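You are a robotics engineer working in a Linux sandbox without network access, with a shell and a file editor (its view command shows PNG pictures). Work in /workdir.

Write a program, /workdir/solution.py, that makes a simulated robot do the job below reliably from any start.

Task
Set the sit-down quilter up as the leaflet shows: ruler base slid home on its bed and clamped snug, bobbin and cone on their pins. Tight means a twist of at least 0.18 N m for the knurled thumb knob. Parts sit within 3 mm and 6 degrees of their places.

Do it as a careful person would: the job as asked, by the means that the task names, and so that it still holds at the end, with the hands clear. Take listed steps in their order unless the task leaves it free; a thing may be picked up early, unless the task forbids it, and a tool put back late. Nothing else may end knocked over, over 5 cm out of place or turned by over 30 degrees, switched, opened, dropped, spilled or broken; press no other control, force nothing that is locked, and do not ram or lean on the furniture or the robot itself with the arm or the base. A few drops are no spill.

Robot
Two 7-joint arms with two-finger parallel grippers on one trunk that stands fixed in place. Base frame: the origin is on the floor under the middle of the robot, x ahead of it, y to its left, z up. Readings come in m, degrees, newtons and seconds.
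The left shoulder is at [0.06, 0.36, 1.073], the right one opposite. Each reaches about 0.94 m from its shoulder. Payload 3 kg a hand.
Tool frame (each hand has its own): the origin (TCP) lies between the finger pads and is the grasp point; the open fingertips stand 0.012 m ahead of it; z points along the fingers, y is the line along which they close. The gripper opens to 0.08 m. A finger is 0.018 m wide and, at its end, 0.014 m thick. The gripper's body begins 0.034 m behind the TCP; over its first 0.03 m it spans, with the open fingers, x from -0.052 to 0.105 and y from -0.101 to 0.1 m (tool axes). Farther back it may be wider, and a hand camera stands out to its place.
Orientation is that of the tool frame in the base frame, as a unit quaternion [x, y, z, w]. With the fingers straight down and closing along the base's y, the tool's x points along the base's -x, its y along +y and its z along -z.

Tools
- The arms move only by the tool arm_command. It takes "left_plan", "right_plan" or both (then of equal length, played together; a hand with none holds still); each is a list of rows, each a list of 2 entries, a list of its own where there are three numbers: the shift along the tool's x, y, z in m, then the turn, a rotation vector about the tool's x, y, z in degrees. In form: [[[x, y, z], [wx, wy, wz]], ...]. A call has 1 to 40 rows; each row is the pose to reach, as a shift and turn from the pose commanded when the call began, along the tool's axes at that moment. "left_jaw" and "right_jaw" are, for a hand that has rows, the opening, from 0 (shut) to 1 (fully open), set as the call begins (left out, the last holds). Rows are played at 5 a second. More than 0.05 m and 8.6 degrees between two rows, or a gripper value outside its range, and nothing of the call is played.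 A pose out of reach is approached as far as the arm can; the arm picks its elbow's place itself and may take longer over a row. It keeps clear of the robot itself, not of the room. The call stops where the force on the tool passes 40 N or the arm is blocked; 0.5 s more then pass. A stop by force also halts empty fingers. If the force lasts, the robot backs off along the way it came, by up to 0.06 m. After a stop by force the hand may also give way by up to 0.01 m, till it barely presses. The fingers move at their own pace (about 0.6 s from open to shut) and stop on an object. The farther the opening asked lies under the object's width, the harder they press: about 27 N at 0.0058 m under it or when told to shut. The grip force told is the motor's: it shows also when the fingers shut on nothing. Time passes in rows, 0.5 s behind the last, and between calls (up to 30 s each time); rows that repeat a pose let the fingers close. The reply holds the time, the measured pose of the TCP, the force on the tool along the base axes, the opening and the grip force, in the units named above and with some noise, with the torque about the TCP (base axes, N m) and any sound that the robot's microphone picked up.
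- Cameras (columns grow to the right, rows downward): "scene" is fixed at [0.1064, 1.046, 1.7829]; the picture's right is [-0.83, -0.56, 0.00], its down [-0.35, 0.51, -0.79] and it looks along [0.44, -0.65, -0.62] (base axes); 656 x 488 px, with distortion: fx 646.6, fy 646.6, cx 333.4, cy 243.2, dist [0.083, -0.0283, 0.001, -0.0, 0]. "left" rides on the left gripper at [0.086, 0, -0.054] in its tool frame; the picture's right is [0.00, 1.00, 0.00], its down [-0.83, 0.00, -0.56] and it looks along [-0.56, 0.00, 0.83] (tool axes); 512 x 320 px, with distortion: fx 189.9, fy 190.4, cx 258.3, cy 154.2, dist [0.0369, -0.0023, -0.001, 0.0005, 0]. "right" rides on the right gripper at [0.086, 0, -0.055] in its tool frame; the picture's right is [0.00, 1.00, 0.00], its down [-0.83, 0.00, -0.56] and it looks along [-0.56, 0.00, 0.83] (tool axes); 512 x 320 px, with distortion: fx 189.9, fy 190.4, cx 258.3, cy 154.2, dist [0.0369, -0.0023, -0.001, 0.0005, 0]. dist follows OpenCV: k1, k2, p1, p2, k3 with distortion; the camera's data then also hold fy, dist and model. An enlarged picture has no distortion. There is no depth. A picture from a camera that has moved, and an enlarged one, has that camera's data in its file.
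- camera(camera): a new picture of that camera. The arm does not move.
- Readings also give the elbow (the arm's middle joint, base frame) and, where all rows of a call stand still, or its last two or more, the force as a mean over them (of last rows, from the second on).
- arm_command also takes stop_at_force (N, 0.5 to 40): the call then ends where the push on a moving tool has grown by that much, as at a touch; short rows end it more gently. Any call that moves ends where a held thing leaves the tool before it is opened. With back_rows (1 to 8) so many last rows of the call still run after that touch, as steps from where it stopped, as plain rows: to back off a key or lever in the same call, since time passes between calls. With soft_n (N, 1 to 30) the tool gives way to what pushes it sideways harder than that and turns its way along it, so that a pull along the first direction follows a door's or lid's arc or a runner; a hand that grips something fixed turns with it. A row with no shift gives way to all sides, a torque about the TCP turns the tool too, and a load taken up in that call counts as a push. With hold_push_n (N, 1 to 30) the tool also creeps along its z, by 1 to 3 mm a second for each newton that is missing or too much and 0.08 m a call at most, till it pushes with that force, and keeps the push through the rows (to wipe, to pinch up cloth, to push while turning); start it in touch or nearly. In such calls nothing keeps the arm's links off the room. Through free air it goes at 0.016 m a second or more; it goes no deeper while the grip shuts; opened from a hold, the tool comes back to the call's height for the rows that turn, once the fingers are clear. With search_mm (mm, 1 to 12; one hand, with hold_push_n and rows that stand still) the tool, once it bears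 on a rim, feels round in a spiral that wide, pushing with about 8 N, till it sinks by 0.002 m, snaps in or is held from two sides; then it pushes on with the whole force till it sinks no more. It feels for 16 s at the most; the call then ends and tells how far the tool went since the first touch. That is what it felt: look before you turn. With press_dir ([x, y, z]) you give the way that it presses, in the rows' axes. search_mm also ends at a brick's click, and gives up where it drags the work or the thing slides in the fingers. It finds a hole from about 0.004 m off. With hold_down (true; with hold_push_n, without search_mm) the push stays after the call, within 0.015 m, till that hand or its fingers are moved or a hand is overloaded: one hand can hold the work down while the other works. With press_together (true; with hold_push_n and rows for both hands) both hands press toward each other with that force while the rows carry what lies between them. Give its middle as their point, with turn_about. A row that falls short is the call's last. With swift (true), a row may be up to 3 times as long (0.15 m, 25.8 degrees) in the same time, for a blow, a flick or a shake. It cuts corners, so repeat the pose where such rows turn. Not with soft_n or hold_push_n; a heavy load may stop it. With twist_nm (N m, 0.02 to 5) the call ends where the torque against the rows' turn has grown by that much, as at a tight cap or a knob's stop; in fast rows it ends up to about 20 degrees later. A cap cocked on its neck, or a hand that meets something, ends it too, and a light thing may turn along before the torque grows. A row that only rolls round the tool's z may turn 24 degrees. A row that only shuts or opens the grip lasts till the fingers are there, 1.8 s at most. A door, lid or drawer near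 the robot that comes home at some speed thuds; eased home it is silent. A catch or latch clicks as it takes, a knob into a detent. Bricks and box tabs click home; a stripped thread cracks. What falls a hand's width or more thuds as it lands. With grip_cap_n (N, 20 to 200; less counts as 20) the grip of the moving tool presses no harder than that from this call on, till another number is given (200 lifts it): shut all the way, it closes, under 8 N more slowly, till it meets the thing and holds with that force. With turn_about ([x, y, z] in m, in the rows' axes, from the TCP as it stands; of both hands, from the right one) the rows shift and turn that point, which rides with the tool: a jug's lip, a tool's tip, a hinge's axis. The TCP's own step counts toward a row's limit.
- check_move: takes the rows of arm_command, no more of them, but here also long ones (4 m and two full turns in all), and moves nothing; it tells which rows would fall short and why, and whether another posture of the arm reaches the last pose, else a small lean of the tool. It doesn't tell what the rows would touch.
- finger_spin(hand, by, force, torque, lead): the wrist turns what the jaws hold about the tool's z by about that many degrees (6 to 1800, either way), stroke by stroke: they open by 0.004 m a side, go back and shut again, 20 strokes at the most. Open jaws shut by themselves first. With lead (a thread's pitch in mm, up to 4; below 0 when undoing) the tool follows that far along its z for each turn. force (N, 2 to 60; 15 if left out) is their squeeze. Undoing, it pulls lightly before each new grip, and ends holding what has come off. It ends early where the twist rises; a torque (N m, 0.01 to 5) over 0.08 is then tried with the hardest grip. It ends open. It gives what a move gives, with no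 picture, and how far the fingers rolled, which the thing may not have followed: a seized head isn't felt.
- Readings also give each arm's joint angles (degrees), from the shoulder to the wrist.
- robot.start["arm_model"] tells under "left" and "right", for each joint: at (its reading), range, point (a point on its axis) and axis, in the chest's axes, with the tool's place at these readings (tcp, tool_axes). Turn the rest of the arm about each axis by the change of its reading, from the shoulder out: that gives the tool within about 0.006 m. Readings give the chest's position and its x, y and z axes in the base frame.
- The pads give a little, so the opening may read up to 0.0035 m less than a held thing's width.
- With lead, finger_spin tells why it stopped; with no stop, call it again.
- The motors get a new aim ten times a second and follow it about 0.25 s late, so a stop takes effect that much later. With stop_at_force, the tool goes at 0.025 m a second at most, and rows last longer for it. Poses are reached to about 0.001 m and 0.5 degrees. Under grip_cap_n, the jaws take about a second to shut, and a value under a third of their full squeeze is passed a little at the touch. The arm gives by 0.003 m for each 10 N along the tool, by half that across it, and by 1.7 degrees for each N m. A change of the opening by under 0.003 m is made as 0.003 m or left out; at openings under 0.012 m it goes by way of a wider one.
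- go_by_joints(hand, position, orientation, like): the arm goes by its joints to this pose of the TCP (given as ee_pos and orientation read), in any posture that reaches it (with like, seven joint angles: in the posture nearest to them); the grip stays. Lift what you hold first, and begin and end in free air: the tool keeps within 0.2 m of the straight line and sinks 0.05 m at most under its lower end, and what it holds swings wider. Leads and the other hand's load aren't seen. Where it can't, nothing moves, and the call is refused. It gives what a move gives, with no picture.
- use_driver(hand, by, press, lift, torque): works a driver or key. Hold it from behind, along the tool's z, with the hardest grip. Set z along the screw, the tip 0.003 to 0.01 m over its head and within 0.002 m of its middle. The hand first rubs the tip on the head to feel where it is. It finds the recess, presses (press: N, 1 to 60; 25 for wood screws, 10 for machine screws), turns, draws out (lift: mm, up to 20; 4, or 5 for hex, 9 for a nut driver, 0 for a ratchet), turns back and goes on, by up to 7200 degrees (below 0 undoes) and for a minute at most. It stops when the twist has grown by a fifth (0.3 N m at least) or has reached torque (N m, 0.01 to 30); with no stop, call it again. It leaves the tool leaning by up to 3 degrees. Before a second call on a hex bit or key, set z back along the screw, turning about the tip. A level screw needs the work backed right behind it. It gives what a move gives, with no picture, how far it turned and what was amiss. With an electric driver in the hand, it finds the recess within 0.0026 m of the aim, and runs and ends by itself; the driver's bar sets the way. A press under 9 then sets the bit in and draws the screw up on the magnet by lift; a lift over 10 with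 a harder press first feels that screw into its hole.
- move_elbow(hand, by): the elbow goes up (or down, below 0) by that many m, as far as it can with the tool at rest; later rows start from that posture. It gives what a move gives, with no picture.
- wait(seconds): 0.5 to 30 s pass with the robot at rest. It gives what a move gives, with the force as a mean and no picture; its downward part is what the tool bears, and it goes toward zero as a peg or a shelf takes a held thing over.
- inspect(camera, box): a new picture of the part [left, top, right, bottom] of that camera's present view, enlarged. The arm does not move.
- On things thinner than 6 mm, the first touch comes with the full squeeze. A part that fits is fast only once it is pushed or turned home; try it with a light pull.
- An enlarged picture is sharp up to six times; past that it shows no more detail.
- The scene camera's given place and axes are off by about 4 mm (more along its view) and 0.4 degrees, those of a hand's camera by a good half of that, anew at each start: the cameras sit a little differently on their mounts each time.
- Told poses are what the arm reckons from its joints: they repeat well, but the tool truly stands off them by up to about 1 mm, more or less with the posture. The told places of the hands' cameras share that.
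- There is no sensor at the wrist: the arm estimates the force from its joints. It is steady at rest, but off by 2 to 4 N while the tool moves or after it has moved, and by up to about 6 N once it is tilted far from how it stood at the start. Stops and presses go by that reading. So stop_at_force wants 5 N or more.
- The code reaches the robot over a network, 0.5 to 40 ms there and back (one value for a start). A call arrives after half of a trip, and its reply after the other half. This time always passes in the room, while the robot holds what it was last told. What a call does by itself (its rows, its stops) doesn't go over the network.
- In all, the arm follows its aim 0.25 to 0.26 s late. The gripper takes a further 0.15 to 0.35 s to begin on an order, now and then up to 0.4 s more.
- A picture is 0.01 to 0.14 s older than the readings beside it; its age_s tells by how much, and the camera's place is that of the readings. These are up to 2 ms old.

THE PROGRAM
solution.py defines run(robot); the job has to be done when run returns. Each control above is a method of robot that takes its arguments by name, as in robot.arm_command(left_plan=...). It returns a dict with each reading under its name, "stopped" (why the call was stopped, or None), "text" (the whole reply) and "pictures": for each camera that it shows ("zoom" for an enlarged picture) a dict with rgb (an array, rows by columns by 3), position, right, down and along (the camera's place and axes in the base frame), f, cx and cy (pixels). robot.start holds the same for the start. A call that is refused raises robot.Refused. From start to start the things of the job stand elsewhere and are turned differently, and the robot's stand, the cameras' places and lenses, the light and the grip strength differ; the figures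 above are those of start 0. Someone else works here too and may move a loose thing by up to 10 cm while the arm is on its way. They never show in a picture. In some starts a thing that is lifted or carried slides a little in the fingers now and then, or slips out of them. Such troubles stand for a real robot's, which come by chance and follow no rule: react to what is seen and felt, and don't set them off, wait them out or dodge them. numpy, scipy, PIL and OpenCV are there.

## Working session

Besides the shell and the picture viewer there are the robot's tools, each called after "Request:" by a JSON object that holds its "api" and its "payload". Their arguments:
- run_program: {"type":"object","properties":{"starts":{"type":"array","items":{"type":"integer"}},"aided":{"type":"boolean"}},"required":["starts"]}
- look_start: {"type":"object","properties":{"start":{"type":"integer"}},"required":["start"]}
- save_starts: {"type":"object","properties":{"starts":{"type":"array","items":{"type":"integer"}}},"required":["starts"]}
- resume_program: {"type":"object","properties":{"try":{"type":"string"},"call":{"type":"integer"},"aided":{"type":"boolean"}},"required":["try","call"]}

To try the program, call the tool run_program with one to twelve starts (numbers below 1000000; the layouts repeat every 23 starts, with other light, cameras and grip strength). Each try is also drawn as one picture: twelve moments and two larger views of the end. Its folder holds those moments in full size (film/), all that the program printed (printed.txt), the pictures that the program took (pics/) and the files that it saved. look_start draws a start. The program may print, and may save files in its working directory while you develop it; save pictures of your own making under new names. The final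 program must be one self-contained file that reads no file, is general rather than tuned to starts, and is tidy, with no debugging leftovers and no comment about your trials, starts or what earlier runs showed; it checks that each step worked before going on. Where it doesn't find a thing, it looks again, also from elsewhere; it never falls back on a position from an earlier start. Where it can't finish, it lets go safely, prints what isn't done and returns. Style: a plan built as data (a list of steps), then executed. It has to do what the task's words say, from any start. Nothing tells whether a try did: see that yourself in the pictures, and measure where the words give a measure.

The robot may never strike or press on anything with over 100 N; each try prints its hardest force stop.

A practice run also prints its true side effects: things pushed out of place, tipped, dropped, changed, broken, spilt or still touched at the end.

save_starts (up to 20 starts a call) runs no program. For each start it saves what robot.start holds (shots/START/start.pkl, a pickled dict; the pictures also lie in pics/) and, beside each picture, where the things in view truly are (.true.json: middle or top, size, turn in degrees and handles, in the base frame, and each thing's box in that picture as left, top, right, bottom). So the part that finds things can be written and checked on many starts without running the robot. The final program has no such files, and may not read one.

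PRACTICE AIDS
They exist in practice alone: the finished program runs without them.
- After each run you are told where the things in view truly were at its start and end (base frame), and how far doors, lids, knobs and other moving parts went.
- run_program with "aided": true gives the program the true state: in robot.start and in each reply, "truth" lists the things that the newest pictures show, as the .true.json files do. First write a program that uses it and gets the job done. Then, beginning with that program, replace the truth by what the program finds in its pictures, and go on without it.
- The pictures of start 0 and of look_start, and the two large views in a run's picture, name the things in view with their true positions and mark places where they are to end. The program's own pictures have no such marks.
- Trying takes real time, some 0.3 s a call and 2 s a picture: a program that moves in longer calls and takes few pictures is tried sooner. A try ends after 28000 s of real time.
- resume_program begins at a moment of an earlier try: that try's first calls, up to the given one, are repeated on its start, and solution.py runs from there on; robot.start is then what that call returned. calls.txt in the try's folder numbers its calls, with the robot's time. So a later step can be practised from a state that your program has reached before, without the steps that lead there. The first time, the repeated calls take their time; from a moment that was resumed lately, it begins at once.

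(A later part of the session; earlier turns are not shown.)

```bash
cd /workdir/dev && cat d_model.py e_move.py
```

```text
# ---------------------------------------------------------------- what the things look like

TABLE = 0.74

# The machine: origin on the table under the middle of the bed's free end, x to the back, y off that end.
BED_TOP, BED_HALF = 0.14, 0.04
BOBBIN_SEAT, CONE_SEAT = vec(-0.1545, -0.269, 0.033), vec(-0.149, -0.354, 0.0215)
BOBBIN_PIN_LENGTH, CONE_PIN_LENGTH = 0.017, 0.06
BED = Block((-BED_HALF, -0.28, 0.089), (BED_HALF, 0, BED_TOP))
UPPER_WORKS = [Block((-0.046, -0.378, 0), (0.046, -0.272, 0.28)),
               Block((-0.033, -0.395, 0.235), (0.033, -0.09, 0.32)),
               Block((-0.036, -0.1, 0.21), (0.036, -0.025, 0.32)),
               Block((-0.05, -0.15, 0.26), (0, -0.115, 0.3)),
               Block((-0.009, -0.08, 0.155), (0.009, -0.05, 0.21))]
FOOT_PLATES = [(-0.06, -0.396, 0.06, -0.09), (-0.209, -0.396, -0.06, -0.232)]
PINS = [post(0.009, -0.015, BOBBIN_PIN_LENGTH, shift(*BOBBIN_SEAT)), post(0.007, 0, CONE_PIN_LENGTH, shift(*CONE_SEAT))]
MACHINE_BLOCKS = [BED, *UPPER_WORKS] + [Block((*p[:2], 0), (*p[2:], 0.018)) for p in FOOT_PLATES]
FOOT = Outline([prism(rounded(rectangle(*p), 0.004), 0, 0.017) for p in FOOT_PLATES], dark, [BED, *UPPER_WORKS])
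NEEDLE_PLATE = Outline([prism([(-0.0284, -0.0886), (0.0284, -0.0886), (0.0284, -0.0388), (0.0242, -0.0346),
                               (-0.0242, -0.0346), (-0.0284, -0.0388)], BED_TOP, BED_TOP + 0.0058)], dark, UPPER_WORKS)
CONE_PIN = [Outline([round_solid(0.0298, -0.004, 0) + CONE_SEAT, round_solid(0.006, 0, 0.055) + CONE_SEAT], None)]
BOBBIN_PIN = [Outline([round_solid(0.009, bottom, 0) + BOBBIN_SEAT], None,
                      [post(0.003, 0.0002, BOBBIN_PIN_LENGTH, shift(*BOBBIN_SEAT))]) for bottom in (-0.015, -0.0001)]

TABLE_FRONT, TABLE_END = -0.265, 0.45
TABLE_EDGE = Lines([[(TABLE_FRONT, -0.3, 0), (TABLE_FRONT, 0.42, 0), -X]], bright)
TABLE_TOP = Block((TABLE_FRONT, -1.5, -0.04), (0.4, TABLE_END, 0))
TABLE_FRAME = Block((TABLE_FRONT + 0.03, -1.5, -0.14), (0.4, TABLE_END, -0.04))
REGULATOR = [Block((-0.01, -1.3, 0), (0.4, -0.6, 0.07)), Block((-0.22, -1.3, 0), (0, -0.6, 0.014))]

# The leaflet: origin in the middle of its lower edge. Unless it is made out, all room that it may take is kept clear.
LEAFLET_FACE = turn(Y, 29) @ aimed((0, 0, 0), X, Y)
LEAFLET = Block((-0.212, 0, -0.003), (0.212, 0.302, 0.12), 0, LEAFLET_FACE)
LEAFLET_ROOM = Block((-0.29, 0, 0), (0.29, 0.34, 0.2), 0, shift(0.08, 0.16) @ LEAFLET_FACE)
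LEAFLET_MARKS = [Outline([apply(LEAFLET_FACE, prism(rectangle(*patch), 0, 0.0001)) for patch in patches], tint)
                 for tint, patches in ((None, [(-0.211, 0, 0.211, 0.299)]), (dark, [
                     (-0.188, 0.28, 0.199, 0.293), (-0.188, 0.009, -0.153, 0.045), (-0.153, 0.199, -0.134, 0.227),
                     (0.013, 0.052, 0.035, 0.072), (-0.12, 0.047, -0.103, 0.064), (0.158, 0.23, 0.178, 0.25)]))]

# The ruler base: origin on the plate's underside at the end of its slot, with the machine's axes when it is on.
PLATE, SLOT_HALF = 0.006, 0.029
FRONT, BACK, OPEN_END, SHUT_END = -0.075, 0.105, -0.14, 0.09
STUD, GUIDE = vec(-0.0808, -0.0552, -0.068), vec(-0.065, -0.0372, -0.068)
BRACKET = [Block((0.04, -0.086, 0), (0.058, 0.002, -0.004)), Block((0.04, -0.086, 0), (0.045, 0.002, -0.062)),
           Block((0.04, -0.075, 0), (0.045, -0.022, -0.082)), Block((0.028, -0.112, -0.052), (0.046, -0.08, -0.062))]
RODS = Block(STUD + (0, -0.007, -0.007), (0.04, GUIDE[1] + 0.004, STUD[2] + 0.007))
PLATE_RIM = rounded([(FRONT, OPEN_END), (-0.0345, OPEN_END), (-SLOT_HALF, -0.1275), (-SLOT_HALF, 0), (SLOT_HALF, 0),
                     (SLOT_HALF, -0.1275), (0.0345, OPEN_END), (BACK, OPEN_END), (BACK, SHUT_END), (FRONT, SHUT_END)],
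                    [0.016, 0, 0, 0, 0, 0, 0, 0.016, 0.016, 0.016])
PLATE_UNDERSIDE = Outline([prism(PLATE_RIM, 0, 0.0003)], cream, [RODS, *BRACKET])
PLATE_TOP = Outline([prism(PLATE_RIM, 0, PLATE)], cream, keep=lambda points: points[:, 2] > PLATE - 1e-4)
PLATE_BLOCKS = [Block((FRONT, OPEN_END, 0), (BACK, SHUT_END, PLATE))]


def rod(tip, radius, start, end, end_radius=None):
    """A round solid along x, from start to end behind a rod's tip."""
    return round_solid(radius, start, end, end_radius)[..., [2, 0, 1]] + tip


ROD_ENDS = [Outline([rod(STUD, 0.0029, 0, 0.0015, 0.0034), rod(STUD, 0.004, 0.003, 0.04), rod(STUD, 0.0061, 0.04, 0.05),
                     rod(GUIDE, 0.0017, 0, 0.002, 0.003), rod(GUIDE, 0.003, 0.002, 0.04)], None, PLATE_BLOCKS,
                    lambda points: points[:, 0] < -0.034),
            Outline([rod(STUD, 0.0029, 0, 0.0001), rod(GUIDE, 0.0017, 0, 0.0001)], None, PLATE_BLOCKS)]


def discs(spots, z, tint, hiders=()):
    return Outline([round_solid(r, z - 0.0001, z + 0.0001, at=(x, y)) for x, y, r in spots], tint, hiders)


class Part:
    """A loose thing.

    Its features are outlines to look for and its blocks the room it takes. Each of its stances lists
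    the poses in which it rests on one side. Its twins are poses with the same outline, which only its
    marks tell apart.
    """

    def __init__(self, name, features, blocks, stances, middle, radius, marks=(), twins=(), turned=True, sure=0.55):
        self.name, self.features, self.blocks, self.stances = name, features, blocks, stances
        self.middle, self.radius, self.marks, self.twins = vec(*middle), radius, list(marks), list(twins)
        self.turned, self.sure = turned, sure
        self.corners = np.vstack([apply(block.pose, list(itertools.product(
            *(np.linspace(-half, half, int(half / 0.02) + 2) for half in block.half)))) for block in blocks])

    def centre(self, pose):
        return apply(pose, self.middle)


def all_round(rest, last=360, step=10):
    return [turn(Z, yaw) @ rest for yaw in range(0, last, step)]


UPRIGHT = [np.eye(4)]


BASE = Part("ruler base", [PLATE_UNDERSIDE], PLATE_BLOCKS + BRACKET + [RODS],
            [all_round(shift(-0.015, -0.025, PLATE) @ turn(X, 180), step=8)], (0.015, -0.025, 0), 0.14, turned=False)

# The jaw: origin in the middle of the face marked OUT, y toward its top.
JAW_THICK, JAW_HOLES = 0.01, [(0.002, -0.025, 0.0045), (-0.016, -0.025, 0.0036)]
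JAW_FLIP = shift(z=-JAW_THICK) @ turn(Y, 180)
JAW_STANDING = shift(0, -0.005, 0.038) @ turn(X, 90)
JAW_CORE = Block((-0.026, -0.038, -0.0095), (0.026, 0.038, -0.0005))
JAW = Part("clamp jaw", [Outline([prism(rectangle(-0.026, -0.038, 0.026, 0.038), -JAW_THICK, 0)], blue)],
           [Block((-0.026, -0.038, -JAW_THICK), (0.026, 0.038, 0))],
           [all_round(rest, 180) for rest in (shift(z=JAW_THICK), JAW_STANDING, shift(0, -0.005, 0.026) @ aimed((0, 0, 0), -Y, Z))],
           (0, 0, -0.005), 0.04, [discs(JAW_HOLES, z, unblue, [JAW_CORE]) for z in (0, -JAW_THICK)],
           [turn(Z, 180), JAW_FLIP, JAW_FLIP @ turn(Z, 180)], turned=False)

# The turned parts: origin in the middle of the face that they stand on.
WASHER_THICK, KNOB_HEAD, KNOB_LENGTH, BOBBIN_HEIGHT = 0.0049, 0.0202, 0.048, 0.011
KNOB_LYING, CONE_LYING = shift(-0.02, 0, 0.0137) @ turn(Y, 90), shift(-0.048, 0, 0.0245) @ turn(Y, 93.5)
WASHER = Part("washer", [Outline([round_solid(0.0109, 0, WASHER_THICK)], yellow)], [post(0.0109, 0, WASHER_THICK)],
              [UPRIGHT], (0, 0, 0.0025), 0.011)
KNOB = Part("knob", [Outline([round_solid(0.0137, 0, KNOB_HEAD), round_solid(0.0075, KNOB_HEAD, KNOB_LENGTH)], None),
                     discs([(0, 0, 0.00415)], KNOB_LENGTH, dark, [post(0.006, 0, KNOB_LENGTH - 0.0005)])],
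            [post(0.014, 0, KNOB_HEAD), post(0.008, 0, KNOB_LENGTH)], [UPRIGHT, all_round(KNOB_LYING)],
            (0, 0, 0.02), 0.022, sure=0.45)
BOBBIN = Part("bobbin", [Outline([round_solid(0.0125, 0, 0.0009), round_solid(0.0045, 0.0009, 0.0101),
                                  round_solid(0.0125, 0.0101, BOBBIN_HEIGHT)], brass)],
              [post(0.0125, 0, BOBBIN_HEIGHT)], [UPRIGHT, all_round(shift(-0.0055, 0, 0.0125) @ turn(Y, 90), 180)],
              (0, 0, 0.0055), 0.013, twins=[shift(z=BOBBIN_HEIGHT) @ turn(X, 180)])
CONE = Part("cone", [Outline([round_solid(0.0235, 0.0088, 0.0868, 0.019)], purple)],
            [post(0.0245, 0, 0.05), post(0.0215, 0, 0.087), post(0.011, 0, 0.1)], [UPRIGHT, all_round(CONE_LYING)],
            (0, 0, 0.048), 0.035)

# The board that the clamp's parts are laid out on: origin under the jaw, by which it is found.
BOARD_TOP, RISER_TOP = 0.008, 0.016
WASHER_PLACE, KNOB_PLACE = shift(0.067), shift(0.119)
RISERS = [Block((-0.02, -0.03, 0), (0.02, 0.03, RISER_TOP)), post(0.009, 0, RISER_TOP, WASHER_PLACE),
          post(0.003, 0, 0.0215, WASHER_PLACE)]
BOARD = Part("parts board", [Outline([JAW.features[0].solids[0] + (RISER_TOP + JAW_THICK) * Z], blue)],
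             [Block((-0.04, -0.04, 0), (0.141, 0.04, BOARD_TOP))], [all_round(np.eye(4), 180)], (0, 0, 0.021), 0.04,
             [Outline([prism(rectangle(-0.04, -0.04, 0.141, 0.04), 0, BOARD_TOP)], brassy),
              Outline([apply(WASHER_PLACE, round_solid(0.0109, RISER_TOP, RISER_TOP + WASHER_THICK))], yellow)],
             [turn(Z, 180)], turned=False)
LOOSE = [BASE, JAW, WASHER, KNOB, BOBBIN, CONE]
NAMES = tuple(part.name for part in LOOSE)


def underside(part, pose):
    return min(block.at(pose).bottom for block in part.blocks)


# ---------------------------------------------------------------- moving

NOMINAL_MOUNT = aimed((0.0856, 0, -0.0547), vec(-0.5624, 0, 0.8269), Y)
PADS = Lines([line for s in (-1, 1) for line in (
    [(0.0087, s * 0.04932, -0.0041), (0.0087, s * 0.04932, 0.0059), (0, s, 0)],
    [(0.006, s * 0.04782, -0.0059), (-0.008, s * 0.04782, -0.0059), (0, s, 0)],
    [(0.0077, s * 0.041, 0.0103), (0.0077, s * 0.0475, 0.0103), (0, 0, 1)],
    [(-0.0089, s * 0.042, -0.0052), (-0.0089, s * 0.0475, -0.0052), (0, 0, -1)])], dark)
CAMERA = Block((0.02, -0.022, -0.1), (0.112, 0.022, -0.04))
WIDE_OPEN = 0.08


class Trouble(Exception):
    """A step did not work out."""


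class Room:
    """The blocks that the arms must keep clear of, by the name of their thing."""

    def __init__(self):
        self.things = {"stand": [Block((-0.3, -0.6, 0), (0.21, 0.6, TABLE))]
                       + [post(0.09, TABLE, 0.9, shift(0.05, y)) for y in (-0.36, 0.36)],
                       "table": [Block((0.45, -2, TABLE - 0.04), (1.3, 2, TABLE))]}
        self.table_front, self.detours = None, []

    def blocks(self, skip=(), above=0.0):
        return [block for name, blocks in self.things.items() if name not in skip
                for block in blocks if block.top > above]

    def clearance(self, centres, radii, skip=(), above=0.0):
        """The least distance of balls (..., k, 3) from the things."""
        least = np.full(centres.shape[:-2], 1.0)
        low, high = (end(centres.reshape(-1, 3), 0) for end in (np.min, np.max))
        for block in self.blocks(skip, above):
            if block.distance((low + high) / 2) - norm(high - low) / 2 < 0.1:
                least = np.minimum(least, (block.distance(centres) - radii).min(-1))
        return least

    def hand_room(self, poses, opening, skip=(), floor=0.0, near=()):
        """A hand's clearance; its fingers may come close to a floor of the given height and to the things named near."""
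        balls = hand_balls(opening)
        body, fingers = balls[balls[:, 2] < -0.03], balls[balls[:, 2] >= -0.03]
        least = np.minimum(self.clearance(placed(poses, body), body[:, 3], skip),
                           self.clearance(placed(poses, fingers), fingers[:, 3], skip + near, floor + 0.001))
        corners = np.array([(x, y, 0.012) for x in (-0.009, 0.009) for y in (-opening / 2 - 0.014, opening / 2 + 0.014)])
        return np.where(placed(poses, corners)[..., 2].min(-1) > floor, least, -1)

    def ways(self, a, b, opening, load, skip):
        """A few clear ways for a hand with a load, as (cost, poses). Low and short ones come first."""
        def room(poses):
            return min(self.hand_room(poses, opening, skip).min(), self.clearance(placed(poses, load), 0, skip).min())

        needed, count = min(0.015, 0.85 * room([a, b]) - 0.001), 0
        tracks = [np.array([a[:3, 3], *detour, b[:3, 3]]) * (1, 1, 0)
                  for detour in [[]] + self.detours + [detour[::-1] for detour in self.detours]]
        lengths = [norm(np.diff(track, axis=0), axis=1).sum() for track in tracks]
        queue = [(0.7 * length + 0.1 * (turning != (0, 1)) + 0.3 * long_way, 0.0, index, turning, long_way)
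                 for index, length in enumerate(lengths) if length < lengths[0] + 0.45
                 for turning in ((0, 1), (0, 0), (1, 1)) for long_way in (False, True)]
        heapq.heapify(queue)
        shapes = {}
        while queue and count < 5:
            cost, rise, index, *style = heapq.heappop(queue)
            if not rise:
                shapes[index, tuple(style)] = swept(a, b, tracks[index], *style)
            across = [moved(pose, (min(a[2, 3], b[2, 3]) + rise) * Z) for pose in shapes[index, tuple(style)]]
            more = 0.015 + 0.2 * rise
            if room(across[::3]) >= needed:
                way = [a, *between(a, across[0], 0.06, 90)[:-1], *across, *between(across[-1], b, 0.06, 90)]
                if room(along(way)) >= needed:
                    yield cost, way
                    count, more = count + 1, more + 0.05
            if rise + more < 0.35:
                heapq.heappush(queue, (cost + 4 * more, rise + more, index, *style))

    def supports(self, spot, skip, within):
        """The heights of the low, flat tops under a spot or within a distance of it."""
        return sorted({round(block.top, 4) for block in self.blocks(skip, TABLE - 0.001)
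                       if block.top < TABLE + 0.02 and block.distance(vec(*spot[:2], block.top - 0.003)) < within})


def along(path):
    """The poses of a path, and two more between each pair of them."""
    return [path[0]] + [moved(a @ turn(rotation_to(a, b), k), k * (b[:3, 3] - a[:3, 3]))
                        for a, b in zip(path, path[1:]) for k in (1 / 3, 2 / 3, 1)]


def placed(poses, balls):
    """The centres (..., k, 3) of balls that ride on each of the poses."""
    poses = np.asarray(poses)
    return np.einsum("...ij,kj->...ki", poses[..., :3, :3], balls[:, :3]) + poses[..., None, :3, 3]


class Hand:
    """One arm with its gripper and camera."""

    def __init__(self, robot, side, room, readings):
        self.robot, self.side, self.room, self.readings = robot, side, room, readings
        self.kin = Kinematics(robot.start, side)
        self.lens = robot.start["pictures"][side]
        self.mount = NOMINAL_MOUNT
        self.bias = (camera_pose(self.lens) @ inv(NOMINAL_MOUNT))[:3, 3] - self.pose[:3, 3]
        self.aim = self.pose
        self.part, self.seat, self.width, self.trail = None, None, None, []
        self.other = None
        self.random = np.random.default_rng(0)

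    # Readings

    def read(self, name):
        return np.array(self.readings[f"{self.side}_{name}"], float)

    @property
    def pose(self):
        return frame(Rotation.from_quat(self.read("orientation")).as_matrix(), self.read("ee_pos"))
< truncated lines 262-290 >
...elf, point, radius):
        """An enlarged view of the surroundings of a point."""
        local = apply(inv(self.pose @ self.mount), point)
        middle = self.lens["f"] * local[:2] / max(local[2], 0.02) + (self.lens["cx"], self.lens["cy"])
        size = vec(*self.lens["rgb"].shape[1::-1])
        half = np.clip(self.lens["f"] * radius / max(local[2], 0.02) / size[1], 1 / 12, 0.499) * size
        middle = np.clip(middle, half, size - 1 - half)
        return self.picture(np.r_[middle - half, middle + half])

    def picture(self, box):
        picture = self.call("inspect", camera=self.side, box=[int(round(edge)) for edge in box])["pictures"]["zoom"]
        tool = moved(camera_pose(picture) @ inv(NOMINAL_MOUNT), -self.bias)
        view = View(picture, tool @ self.mount, [block.at(tool) for block in self.finger_blocks()])
        view.tool = tool
        return view

    def panorama(self):
        """The camera's whole view, and the two halves of what lies ahead of the fingers."""
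        wide, high = self.lens["rgb"].shape[1::-1]
        return [self.picture(vec(*box) * (wide, high, wide, high))
                for box in ((0, 0, 0.998, 0.997), (0.06, 0.06, 0.56, 0.56), (0.45, 0.06, 0.95, 0.56))]

    def finger_blocks(self):
        y = self.gap / 2
        return [Block((-0.05, -0.102, -0.1), (0.021, 0.102, -0.033))] + [
            Block((-wide, s * (y + inner), back), (wide, s * (y + outer), front))
            for s in (-1, 1) for wide, inner, outer, back, front in
            ((0.0098, -0.001, 0.0155, -0.008, 0.0115), (0.0112, 0.005, 0.027, -0.035, -0.006))]

    def calibrate(self):
        """Finds how the camera sits on its mount, from the open fingers' pads."""
        views = [self.look(apply(self.pose, (0, s * 0.046, 0.001)), 0.018) for s in (-1, 1)]
        tool = views[0].tool
        _, seen = scan([PADS], views, [tool], grid(*[(-0.0078, 0.0078, 0.0006)] * 3), 0.0005)
        about_camera = Lines([[*apply(inv(NOMINAL_MOUNT), line[:2]), line[2] @ NOMINAL_MOUNT[:3, :3]]
                              for line in PADS.lines], dark)
        for view in views:
            view.hiders = []
        seen, share = fit([about_camera], seen @ NOMINAL_MOUNT, views, level(0.002, 0.002, 0.1, 0.1), 0.0008)
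        if share > 0.6:
            self.mount = NOMINAL_MOUNT @ inv(seen) @ tool @ NOMINAL_MOUNT
        return share > 0.6

    # Straight moves

    def send(self, poses, opening=None, **options):
        """Plays poses as rows; tells why the call was stopped, if it was."""
        options[f"{self.side}_plan"] = [[apply(inv(self.aim), pose[:3, 3]).tolist(), rotation_to(self.aim, pose).tolist()]
                                        for pose in poses]
        if opening is not None:
            options[f"{self.side}_jaw"] = float(np.clip(opening / WIDE_OPEN, 0, 1))
        stopped = self.call("arm_command", **options)["stopped"]
        distance, degrees = apart(self.pose, poses[-1])
        followed = not stopped and distance < 0.004 and degrees < 2 and not {"hold_push_n", "soft_n"} & set(options)
        self.aim = poses[-1] if followed else self.pose
        return stopped

    def slide(self, *goals, step=0.03, degrees=7.0, rest=2, opening=None, **options):
        """Goes straight through the goals; tells why it stopped short, if it did."""
        poses = [pose for a, b in zip((self.aim,) + goals, goals) for pose in between(a, b, step, degrees)]
        poses += poses[-1:] * rest
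        for first in range(0, len(poses), 40):
            stopped = self.send(poses[first:first + 40], opening if first == 0 else None, **options)
            if stopped:
                return stopped
        return None

    def go(self, *goals, **options):
        """Goes straight through free air to the last goal."""
        stopped = self.slide(*goals, **options)
        if stopped or apart(self.pose, goals[-1])[0] > 0.006:
            raise Trouble(f"the {self.side} hand did not get through ({stopped or 'out of reach'})")

    def settle(self, goal):
        """Takes out what is left between the tool and the goal."""
        for _ in range(3):
            miss = goal[:3, 3] - self.pose[:3, 3]
            if norm(miss) < 0.0006:
                break
            self.send([moved(self.aim, 0.6 * miss)] * 3)
        self.aim = goal

    def fingers(self, opening):
        self.send([self.aim] * 6, opening)

    # Planning

    def body(self, joints):
        """Balls of the arm and a few round the hand, as centres and radii."""
        tool = self.kin.tool(joints)
        rough = np.array([(0, -0.06, -0.06, 0.06), (0, 0.06, -0.06, 0.06), (0.07, 0, -0.06, 0.04), (0, 0, -0.13, 0.06)])
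        return np.concatenate([self.kin.balls(joints), placed(tool, rough)], 1), np.r_[ARM_BALLS[:, 4], rough[:, 3]]

    def arm_room(self, joints, with_other=True):
        """The clearance of the links from the room, of the hand from its shoulder, and between the arms."""
        centres, radii = self.body(joints)
        least = self.room.clearance(centres[:, 3:len(ARM_BALLS)], radii[3:len(ARM_BALLS)])
        own = norm(centres[:, 9:, None] - np.concatenate(
            [centres[:, :2], np.tile(self.kin.shoulder[:3, 3], (len(centres), 1, 1))], 1)[:, None], axis=-1)
        least = np.minimum(least, (own - radii[9:, None] - 0.09).min((1, 2)))
        if with_other:
            others, other_radii = self.other.body(self.other.joints)
            gaps = norm(centres[:, :, None] - others[0], axis=-1) - radii[:, None] - other_radii
            least = np.minimum(least, gaps.min((1, 2)) - 0.03)
        return least

    def rate(self, starts, path, with_other=False):
        """How well (1 is ample, 0 is not at all) the path can be followed from each starting posture."""
        poses = [path[0]] + [pose for a, b in zip(path, path[1:]) for pose in between(a, b, 0.03, 8)]
        passed = self.kin.follow(starts, poses)
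        flat = passed.reshape(-1, 7)
        good = np.minimum(self.kin.margin(flat) / 15, self.arm_room(flat, with_other) / 0.03)
        good = good.reshape(passed.shape[:2]).min(1)
        jump = np.abs(np.diff(passed, axis=1, prepend=passed[:, :1])).max((1, 2))
        missed = norm(self.kin.tool(passed[:, -1])[:, :3, 3] - path[-1][:3, 3], axis=1) > 0.002
        return np.where(missed, -1, np.minimum(np.minimum(good, 2 - jump / 15), 1))

    def posture_for(self, path, with_other=False):
        """The best starting posture for a path, as (rating, joints)."""
        starts = self.kin.solutions(path[0], 4.0)
        if len(starts):
            starts = starts[self.arm_room(starts, with_other) > 0]
        if not len(starts):
            return -1.0, None
        rating = self.rate(starts, path, with_other)
        best = np.argmax(rating - norm(starts - self.joints, axis=1) / 1200)
        return rating[best], starts[best]

    def best_pose(self, options):
        """Of some (pose, cost), the one that leaves most room to hand and arm, or None."""
        rooms = self.room.hand_room([pose for pose, _ in options], WIDE_OPEN)
        costs = [cost + apart(self.pose, pose)[1] / 1500 for pose, cost in options]
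        bounds = np.minimum(rooms / 0.04, 1) - costs - (rooms < 0.012)
        best = 0.2, None
        for index in np.argsort(-bounds)[:24]:
            if bounds[index] > best[0] + 0.05:
                value = min(bounds[index], self.posture_for([options[index][0]], True)[0] - costs[index])
                best = max(best, (value, options[index][0]), key=lambda choice: choice[0])
        return best[1]

    def free(self, a, b, needed):
        """Whether the straight way in joint space keeps the needed clearance."""
        joints = np.linspace(a, b, int(np.abs(b - a).max() / 3) + 2)
        return all(self.transit_room(joints[first::stride]).min() >= needed
                   for first, stride in ((len(joints) // 2, len(joints)), (0, 5), (0, 1)))

    def transit_room(self, joints):
        tool = self.kin.tool(joints)
        least = np.minimum(self.arm_room(joints), self.room.hand_room(tool, self.gap))
        if self.part:
            load = placed(tool @ self.seat, self.part.corners)
            least = np.minimum(least, self.room.clearance(load, 0))
            x, _, z = load.mean(-2).T
            least = np.min([least, x - self.room.table_front + 0.04, TABLE + 0.5 - z], 0)
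        return least

    def raised(self, joints, needed):
        """Postures (with how far they lead) that draw the tool up and toward the robot, clear of everything."""
        pose, found = self.kin.tool(joints)[0], [(0.0, joints)]
        for back, up in itertools.product((0, 0.06, 0.14), (0.03, 0.08, 0.15, 0.25, 0.35)):
            lifted = self.kin.follow(joints, between(pose, moved(pose, (-back, 0, up)), 0.05, 8))[0, -1]
            if self.kin.margin(lifted)[0] > 3 and self.free(joints, lifted, needed):
                found.append((back + up, lifted))
        return found

    def route(self, goal):
        """Postures that lead clear of everything to the goal posture: directly, or up, across and down."""
        start = self.joints
        needed = min(0.035, 0.85 * self.transit_room(np.array([start, goal])).min() - 0.002)
        if self.free(start, goal, needed):
            return [start, goal]
        pairs = itertools.product(self.raised(start, needed), self.raised(goal, needed))
        for (_, a), (_, b) in sorted(pairs, key=lambda pair: pair[0][0] ** 2 + pair[1][0] ** 2)[:120]:
            if self.free(a, b, needed):
                return [start, a, b, goal]
        return self.roundabout(start, goal, needed)

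    def roundabout(self, start, goal, needed):
        """A clear way between two postures, from two random trees grown toward each other."""
        trees = [[[start]], [[goal]]]
        for turn_number in range(1500):
            spread = 25 + turn_number / 4
            target = np.clip(start + self.random.random() * (goal - start) + spread * self.random.normal(size=7),
                             self.kin.low + 8, self.kin.high - 8)
            grown, facing = trees[turn_number % 2], trees[1 - turn_number % 2]
            branch = min(grown, key=lambda way: norm(way[-1] - target))
            target = branch[-1] + (target - branch[-1]) * min(1, 45 / norm(target - branch[-1]))
            if not self.free(branch[-1], target, needed):
                continue
            grown.append(branch + [target])
            meeting = min(facing, key=lambda way: norm(way[-1] - target))
            if self.free(target, meeting[-1], needed):
                way = (grown[-1] + meeting[::-1])[::1 if turn_number % 2 == 0 else -1]
                short = [way.pop(0)]
                while way:
                    last = next((i for i in range(len(way) - 1, 0, -1) if self.free(short[-1], way[i], needed)), 0)
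                    short.append(way[last])
                    way = way[last + 1:]
                return short
        raise Trouble(f"the {self.side} arm finds no clear way")

    def hop(self, joints):
        pose = self.kin.tool(joints)[0]
        self.trail += [self.joints, joints]
        stopped = self.call("go_by_joints", hand=self.side, position=pose[:3, 3].tolist(),
                            orientation=Rotation.from_matrix(pose[:3, :3]).as_quat().tolist(),
                            like=joints.tolist())["stopped"]
        self.aim = pose if not stopped and apart(self.pose, pose)[0] < 0.004 else self.pose
        if stopped:
            raise Trouble(f"the {self.side} arm was stopped on its way ({stopped})")

    def swing(self, goal):
        """Goes by the joints to a posture, in hops that are short enough to keep to the checked way."""
        way = self.route(goal)
        for a, b in zip(way, way[1:]):
            for joints in np.linspace(a, b, int(np.ceil(np.abs(b - a).max() / 40)) + 1)[1:]:
                self.hop(joints)

    def postures_along(self, way, then, before=None):
        """Postures that keep the tool on a way and can then follow a path, or None.

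        They begin at the present posture or, to plan ahead, at any from which the path before can be followed.
        """
        def toll(good, weight):
            return weight * (1 - good) ** 2 + 1000 * (good < 0.12)

        ways, costs = self.joints[None, None], np.zeros(1)
        if before:
            starts = self.kin.solutions(before[0], 4.0)
            ways = np.stack([starts, self.kin.follow(starts, along(before))[:, -1]], 1)
            costs = toll(self.rate(starts, before), 40)
        for pose in way:
            joints = self.kin.solutions(pose, 2.5)
            if not len(joints) or costs.min() > 1000:
                return None
            good = np.minimum(np.minimum(self.kin.margin(joints) / 15, self.arm_room(joints, not before) / 0.03), 1)
            steps = norm(joints[:, None] - ways[:, -1], axis=-1)
            totals = costs + (steps / 30) ** 3 + 1000 * (steps > 75)
            ways = np.concatenate([ways[totals.argmin(1)], joints[:, None]], 1)
            costs = totals.min(1) + toll(good, 10)
        costs += toll(self.rate(ways[:, -1], then), 40)
        return ways[costs.argmin()] if costs.min() < 1000 else None

    def hop_along(self, postures):
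        for joints in postures:
            if np.abs(joints - self.joints).max() > 1:
                self.hop(joints)

    def carry(self, path):
        """Brings what the hand holds to the start of a path, low over the table if the arm can."""
        for _, way in self.room.ways(self.aim, path[0], self.gap, apply(self.seat, self.part.corners), ()):
            postures = self.postures_along(way[1:], path)
            if postures is not None:
                self.hop_along(postures)
                return self.go(path[0])
        return self.travel(path)

    def just_ahead(self, path, rating, least=0.0):
        """Whether a short, straight move leads to the path, in a posture that follows it well enough."""
        distance, degrees = apart(self.pose, path[0])
        if distance > 0.2 or degrees > 30:
            return False
        passed = self.kin.follow(self.joints, between(self.pose, path[0], 0.02, 6))[0]
        room = self.transit_room(np.vstack([self.joints, passed]))
        return (room.min() >= min(0.03, 0.85 * min(room[0], max(room[-1], least)) - 0.002)
                and self.rate(self.joints, [self.pose] + path, True)[0] >= rating)

    def travel(self, path, opening=None, posture=None):
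        """Brings the tool to the start of a path, in the given posture or in one that can follow all of it."""
        if posture is None:
            rating, posture = self.posture_for(path, True)
            if rating <= 0:
                raise Trouble(f"the {self.side} arm cannot reach")
            if self.just_ahead(path, min(0.7, rating - 0.1)):
                posture = None
        if posture is not None:
            self.swing(posture)
        self.go(path[0], opening=opening)
```

```bash
cd /workdir/dev && sed -n 112,150p e_move.py; cat f_find.py g_bench.py
```

```text
    def read(self, name):
        return np.array(self.readings[f"{self.side}_{name}"], float)

    @property
    def pose(self):
        return frame(Rotation.from_quat(self.read("orientation")).as_matrix(), self.read("ee_pos"))

    @property
    def joints(self):
        return self.read("joint angles")

    @property
    def gap(self):
        return float(self.read("finger_gap"))

    @property
    def load(self):
        """The pose of the part that the hand holds."""
        return self.pose @ self.seat

    @property
    def holding(self):
        return self.part is not None and self.gap > self.width - 0.004

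    def call(self, control, **arguments):
        try:
            reply = getattr(self.robot, control)(**arguments)
        except self.robot.Refused as refusal:
            raise Trouble(f"{control} was refused: {refusal}") from refusal
        self.readings.update(reply)
        return reply

    # Looking

    def look(self, point, radius):
        """An enlarged view of the surroundings of a point."""
        local = apply(inv(self.pose @ self.mount), point)
        middle = self.lens["f"] * local[:2] / max(local[2], 0.02) + (self.lens["cx"], self.lens["cy"])
        size = vec(*self.lens["rgb"].shape[1::-1])


# ---------------------------------------------------------------- finding things

def likely_spots(part, views, spots, hiders, count):
    """Where, on a grid (rows, columns, 3) of spots, the pictures show a patch of the part's tint and size."""
    tint, cell = part.features[0].tint, norm(spots[0, 0] - spots[0, 1])
    best = np.zeros(spots.shape[:2])
    for view in views:
        seen = view.shows(spots, hiders)
        if seen.any():
            strength = view.sample(tint or busy, 0.7, view.project(spots))
            patch, around = (ndimage.gaussian_filter(strength * seen, k * part.radius / cell)
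                             / (ndimage.gaussian_filter(1.0 * seen, k * part.radius / cell) + 1e-6) for k in (0.4, 1.2))
            best = np.maximum(best, seen * (patch - np.maximum(around, np.median(strength[seen]))))
    peaks = np.argwhere((best == ndimage.maximum_filter(best, int(1.5 * part.radius / cell))) & (best > 0.004))
    return [spots[tuple(peak)] for peak in sorted(peaks, key=lambda peak: -best[tuple(peak)])[:count]]


def sharpest(views, point, hiders):
    """The views that show a point best, one for each place of a camera."""
    chosen = []
    for view in sorted(views, key=lambda view: norm(view.eye - point) / view.f):
        if view.shows(point, hiders, 12) and all(norm(view.eye - other.eye) > 0.01 for other in chosen):
            chosen.append(view)
    return chosen


def evidence(features, pose, views, width, hiders=()):
    """How well (up to 1) the tints inside and outside of the outlines agree with the pose."""
    return scan(features, views, [pose], np.zeros((1, 3)), width, hiders)[0]


def match(part, stance, view, spot, height, hiders):
    """The part's best pose of a stance, at a height and near the spot, as (certainty, pose)."""
    spread, step = 0.5 * part.radius + 0.006, 0.0015 + 0.045 * part.radius
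    offsets = grid((-spread, spread, step), (-spread, spread, step), (0, 0, 1))
    features = part.features if stance is UPRIGHT else part.features[:1]
    z = height + part.centre(stance[0])[2]
    x, y, _ = view.eye + (spot - view.eye) * (z - view.eye[2]) / (spot[2] - view.eye[2])
    score, pose = scan(features, [view], [shift(x, y, height) @ rest for rest in stance], offsets, 0.75 * step, hiders)
    if score < 0.2:
        return 0.0, None
    pose, share = fit(features, pose, [view], level(0.01, 0.0002, 6 if len(stance) > 1 else 0), 1.2 * step, hiders)
    pose = max([pose] + [pose @ twin for twin in part.twins],
               key=lambda pose: evidence(part.marks, pose, [view], 0.002, hiders))
    tints = min(evidence([feature], pose, [view], 0.6 * step, hiders) for feature in features)
    in_sight = len(visible_edges(features[0], pose, view, 2, hiders)[0]) / max(len(features[0].edges(pose, view, 2)[0]), 1)
    return share * tints * min(in_sight / 0.6, 1), pose


# ---------------------------------------------------------------- the bench: what lies where

DOWN = aimed((0, 0, 0), -Z, -X)
# Where a camera stands and what it looks at to search the table (the machine's frame).
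VANTAGES = [((-0.27, 0.02, 0.36), (-0.13, 0.02, 0)), ((-0.27, -0.42, 0.36), (-0.1, -0.42, 0)),
            ((0.04, 0.16, 0.34), (0.07, -0.04, 0)), ((0.04, -0.54, 0.34), (0.07, -0.36, 0)),
            ((-0.2, 0.26, 0.38), (-0.05, 0.26, 0)), ((-0.27, -0.16, 0.2), (-0.05, -0.14, 0)),
            ((0.11, -0.2, 0.47), (0.11, -0.18, 0))]

# Ways round the machine's ends, before its bed and past its pins.
DETOURS = [[(0.08, -0.52, 0), (-0.15, -0.52, 0)], [(0.04, 0.19, 0), (-0.18, 0.17, 0)], [(-0.19, -0.1, 0)],
           [(-0.105, -0.25, 0), (-0.105, -0.41, 0)], [(-0.19, -0.22, 0), (-0.19, -0.41, 0)]]


class Bench:
    """The two hands, the machine and the loose things as they were last seen."""

    def __init__(self, robot):
        self.room, readings = Room(), dict(robot.start)
        self.hands = self.left, self.right = [Hand(robot, side, self.room, readings) for side in ("left", "right")]
        self.left.other, self.right.other = self.right, self.left
        self.machine, self.table_front = None, None
        self.poses, self.views = {}, []

    def note(self, part, pose):
        self.poses[part] = pose
        self.room.things[part.name] = [block.at(pose) for block in part.blocks]

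    def forget(self, part):
        self.room.things.pop(part.name, None)

    def locate(self, part):
        if part.name not in self.room.things:
            self.find(part)

    def hiders(self, *skip):
        return self.room.blocks(("table", "stand", "risers", "parts board") + skip)

    def on_machine(self, pose):
        return inv(self.machine) @ pose

    def nearest_hands(self, point):
        return sorted(self.hands, key=lambda hand: norm(hand.kin.shoulder[:3, 3] - point))

    def stand_by(self, hand):
        rest = moved(DOWN, (0.45, 0.52 * hand.kin.outward, 1.14))
        if apart(hand.pose, rest)[0] > 0.05:
            hand.travel([rest], WIDE_OPEN)

    def face(self, hand, point, eyes):
        """Brings a hand's camera to the first of the places from where it can well look at the point."""
        options = []
        for rank, eye in enumerate(eyes):
            for roll in (0, 35, -35, 70, -70, 110, -110, 180):
                tool = aimed(eye, point - eye, np.cross(X + Z, point - eye)) @ turn(Z, roll) @ inv(NOMINAL_MOUNT)
                options.append((tool, 0.05 * rank + abs(roll) / 900))
        tool = hand.best_pose(options)
        if tool is not None:
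            hand.travel([tool], WIDE_OPEN)
        return tool is not None

    def find_machine(self):
        """Looks down on the table from both sides and finds the machine and the table's edge."""
        for x, middle in ((0.62, 0.03), (0.68, 0.2), (0.68, -0.15)):
            for hand in self.nearest_hands(vec(0, middle * 10, 1)):
                hand.travel([moved(DOWN, (x, middle + 0.25 * hand.kin.outward, 1.14))], WIDE_OPEN)
                if hand.mount is NOMINAL_MOUNT:
                    hand.calibrate()
            self.views = self.left.panorama() + self.right.panorama()
            rests = [on_plane(x + 0.18, middle + 0.12, TABLE, yaw) for yaw in range(-12, 13, 3)]
            _, pose = scan([FOOT, NEEDLE_PLATE], self.views[::3], rests,
                           grid((-0.15, 0.15, 0.008), (-0.28, 0.25, 0.008), (0, 0, 1)), 0.006)
            pose, share = fit([FOOT, NEEDLE_PLATE, *CONE_PIN], pose, self.views, level(0.02, 0, 4), 0.008)
            if share > 0.45:
                self.place_machine(pose)
                edge, _ = fit([TABLE_EDGE], pose, self.views, vec(0.02, 0, 0, 0, 0, 0), 0.012)
                self.table_front = TABLE_FRONT + self.on_machine(edge)[0, 3]
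                self.room.table_front = edge[0, 3] + TABLE_FRONT
                return self.find_leaflet()
        raise Trouble("the machine is not in sight")

    def place_machine(self, pose):
        self.machine = pose
        self.room.things["machine"] = [block.at(pose) for block in MACHINE_BLOCKS]
        self.room.things["pins"] = [block.at(pose) for block in PINS]
        self.room.things["table"] = [block.at(pose) for block in (TABLE_TOP, TABLE_FRAME)]
        self.room.things["regulator"] = [block.at(pose) for block in REGULATOR]
        self.room.detours = [list(apply(pose, points)) for points in DETOURS]

    def find_leaflet(self):
        views, hiders = self.views[:1], self.hiders("leaflet")
        rests = [self.machine @ on_plane(0.15, 0.15, 0, yaw) for yaw in range(-26, 27, 2)]
        _, pose = scan(LEAFLET_MARKS, views, rests, grid((-0.09, 0.06, 0.006), (-0.1, 0.12, 0.006), (0, 0, 1)), 0.005, hiders)
        pose, share = fit(LEAFLET_MARKS, pose, views, level(0.01, 0, 3), 0.008, hiders)
        print("  leaflet", round(share, 2), self.on_machine(pose)[:2, 3], round(yaw_of(pose)))  # dev
        self.room.things["leaflet"] = [LEAFLET.at(pose) if share > 0.45 else LEAFLET_ROOM.at(self.machine)]
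        return pose  # dev

    def could_rest(self, part, pose):
        """Whether a part would lie on something at a pose, and not within it."""
        middle, bottom = part.centre(pose), underside(part, pose)
        lower = self.room.supports(middle, NAMES, -0.002)
        return (all(block.distance(middle) > 0 for block in self.hiders(part.name))
                and (part in (BASE, BOARD) or max(lower, default=TABLE) < bottom + 0.003))

    def match(self, part, views, spot):
        """The part's pose if the views show it near the spot. Only a part that was seen before may have toppled."""
        heights = [TABLE] if part in (BASE, BOARD) else self.room.supports(spot, NAMES, 0.015)
        hiders, best = self.hiders(part.name), (part.sure, None)
        stances = part.stances if part in self.poses else part.stances[:1]
        for view, stance, height in itertools.product(sharpest(views, spot, hiders), stances, heights):
            certainty, pose = match(part, stance, view, spot, height, hiders)
            print("    match", part.name, np.round(spot, 3), height, round(certainty, 2))  # dev
            if certainty > best[0] and self.could_rest(part, pose):
                best = certainty, pose
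        return best[1]

    def search(self, part, views, hand=None):
        """Notes the part where the views show it; a hand's camera, if given, enlarges each likely spot."""
        xs, ys = np.meshgrid(np.arange(-0.26, 0.17, 0.004), np.arange(-0.6, 0.44, 0.004))
        spots = apply(self.machine, np.stack([xs, ys, 0 * xs + 0.006 + part.centre(part.stances[0][0])[2]], -1))
        likely = likely_spots(part, views, spots, self.hiders(part.name), 5)
        if part is BASE:
            likely = list(spots[-35:60:-35, 12:-20:32].reshape(-1, 3))
        if part is KNOB and BOARD in self.poses and KNOB not in self.poses:
            likely = [apply(self.poses[BOARD] @ KNOB_PLACE, 0.028 * Z)] + likely
        for spot in ([part.centre(self.poses[part])] if part in self.poses else []) + likely:
            pose = self.match(part, [hand.look(spot, 3 * part.radius)] if hand and part is not BASE else views, spot)
            if pose is not None:
                self.note(part, pose)
                return True
        return False

    def find(self, part):
        """Looks for a part from one vantage after another, those near its last place first."""
        self.forget(part)
        vantages = [apply(self.machine, pair) for pair in VANTAGES]
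        if part in self.poses:
            vantages.sort(key=lambda pair: norm(pair[1] - self.poses[part][:3, 3]))
        for eye, point in vantages:
            eyes = [eye + offset for offset in (0 * X, 0.05 * Z, -0.05 * X, 0.1 * Z - 0.08 * X)]
            for hand in self.nearest_hands(eye):
                self.stand_by(hand.other)
                if self.face(hand, point, eyes):
                    if self.search(part, [hand.look(point, 1), hand.look(point, 0.15)], hand):
                        return
                    break
        raise Trouble(f"the {part.name} is not to be seen")

    def take_stock(self):
        """Finds the machine and every loose thing."""
        self.find_machine()
        if not self.search(BOARD, self.views):
            self.find(BOARD)
        self.room.things["risers"] = [block.at(self.poses[BOARD]) for block in RISERS]
        for part in [part for part in (JAW, BASE, CONE, WASHER, KNOB, BOBBIN) if not self.search(part, self.views)]:
            self.find(part)
```

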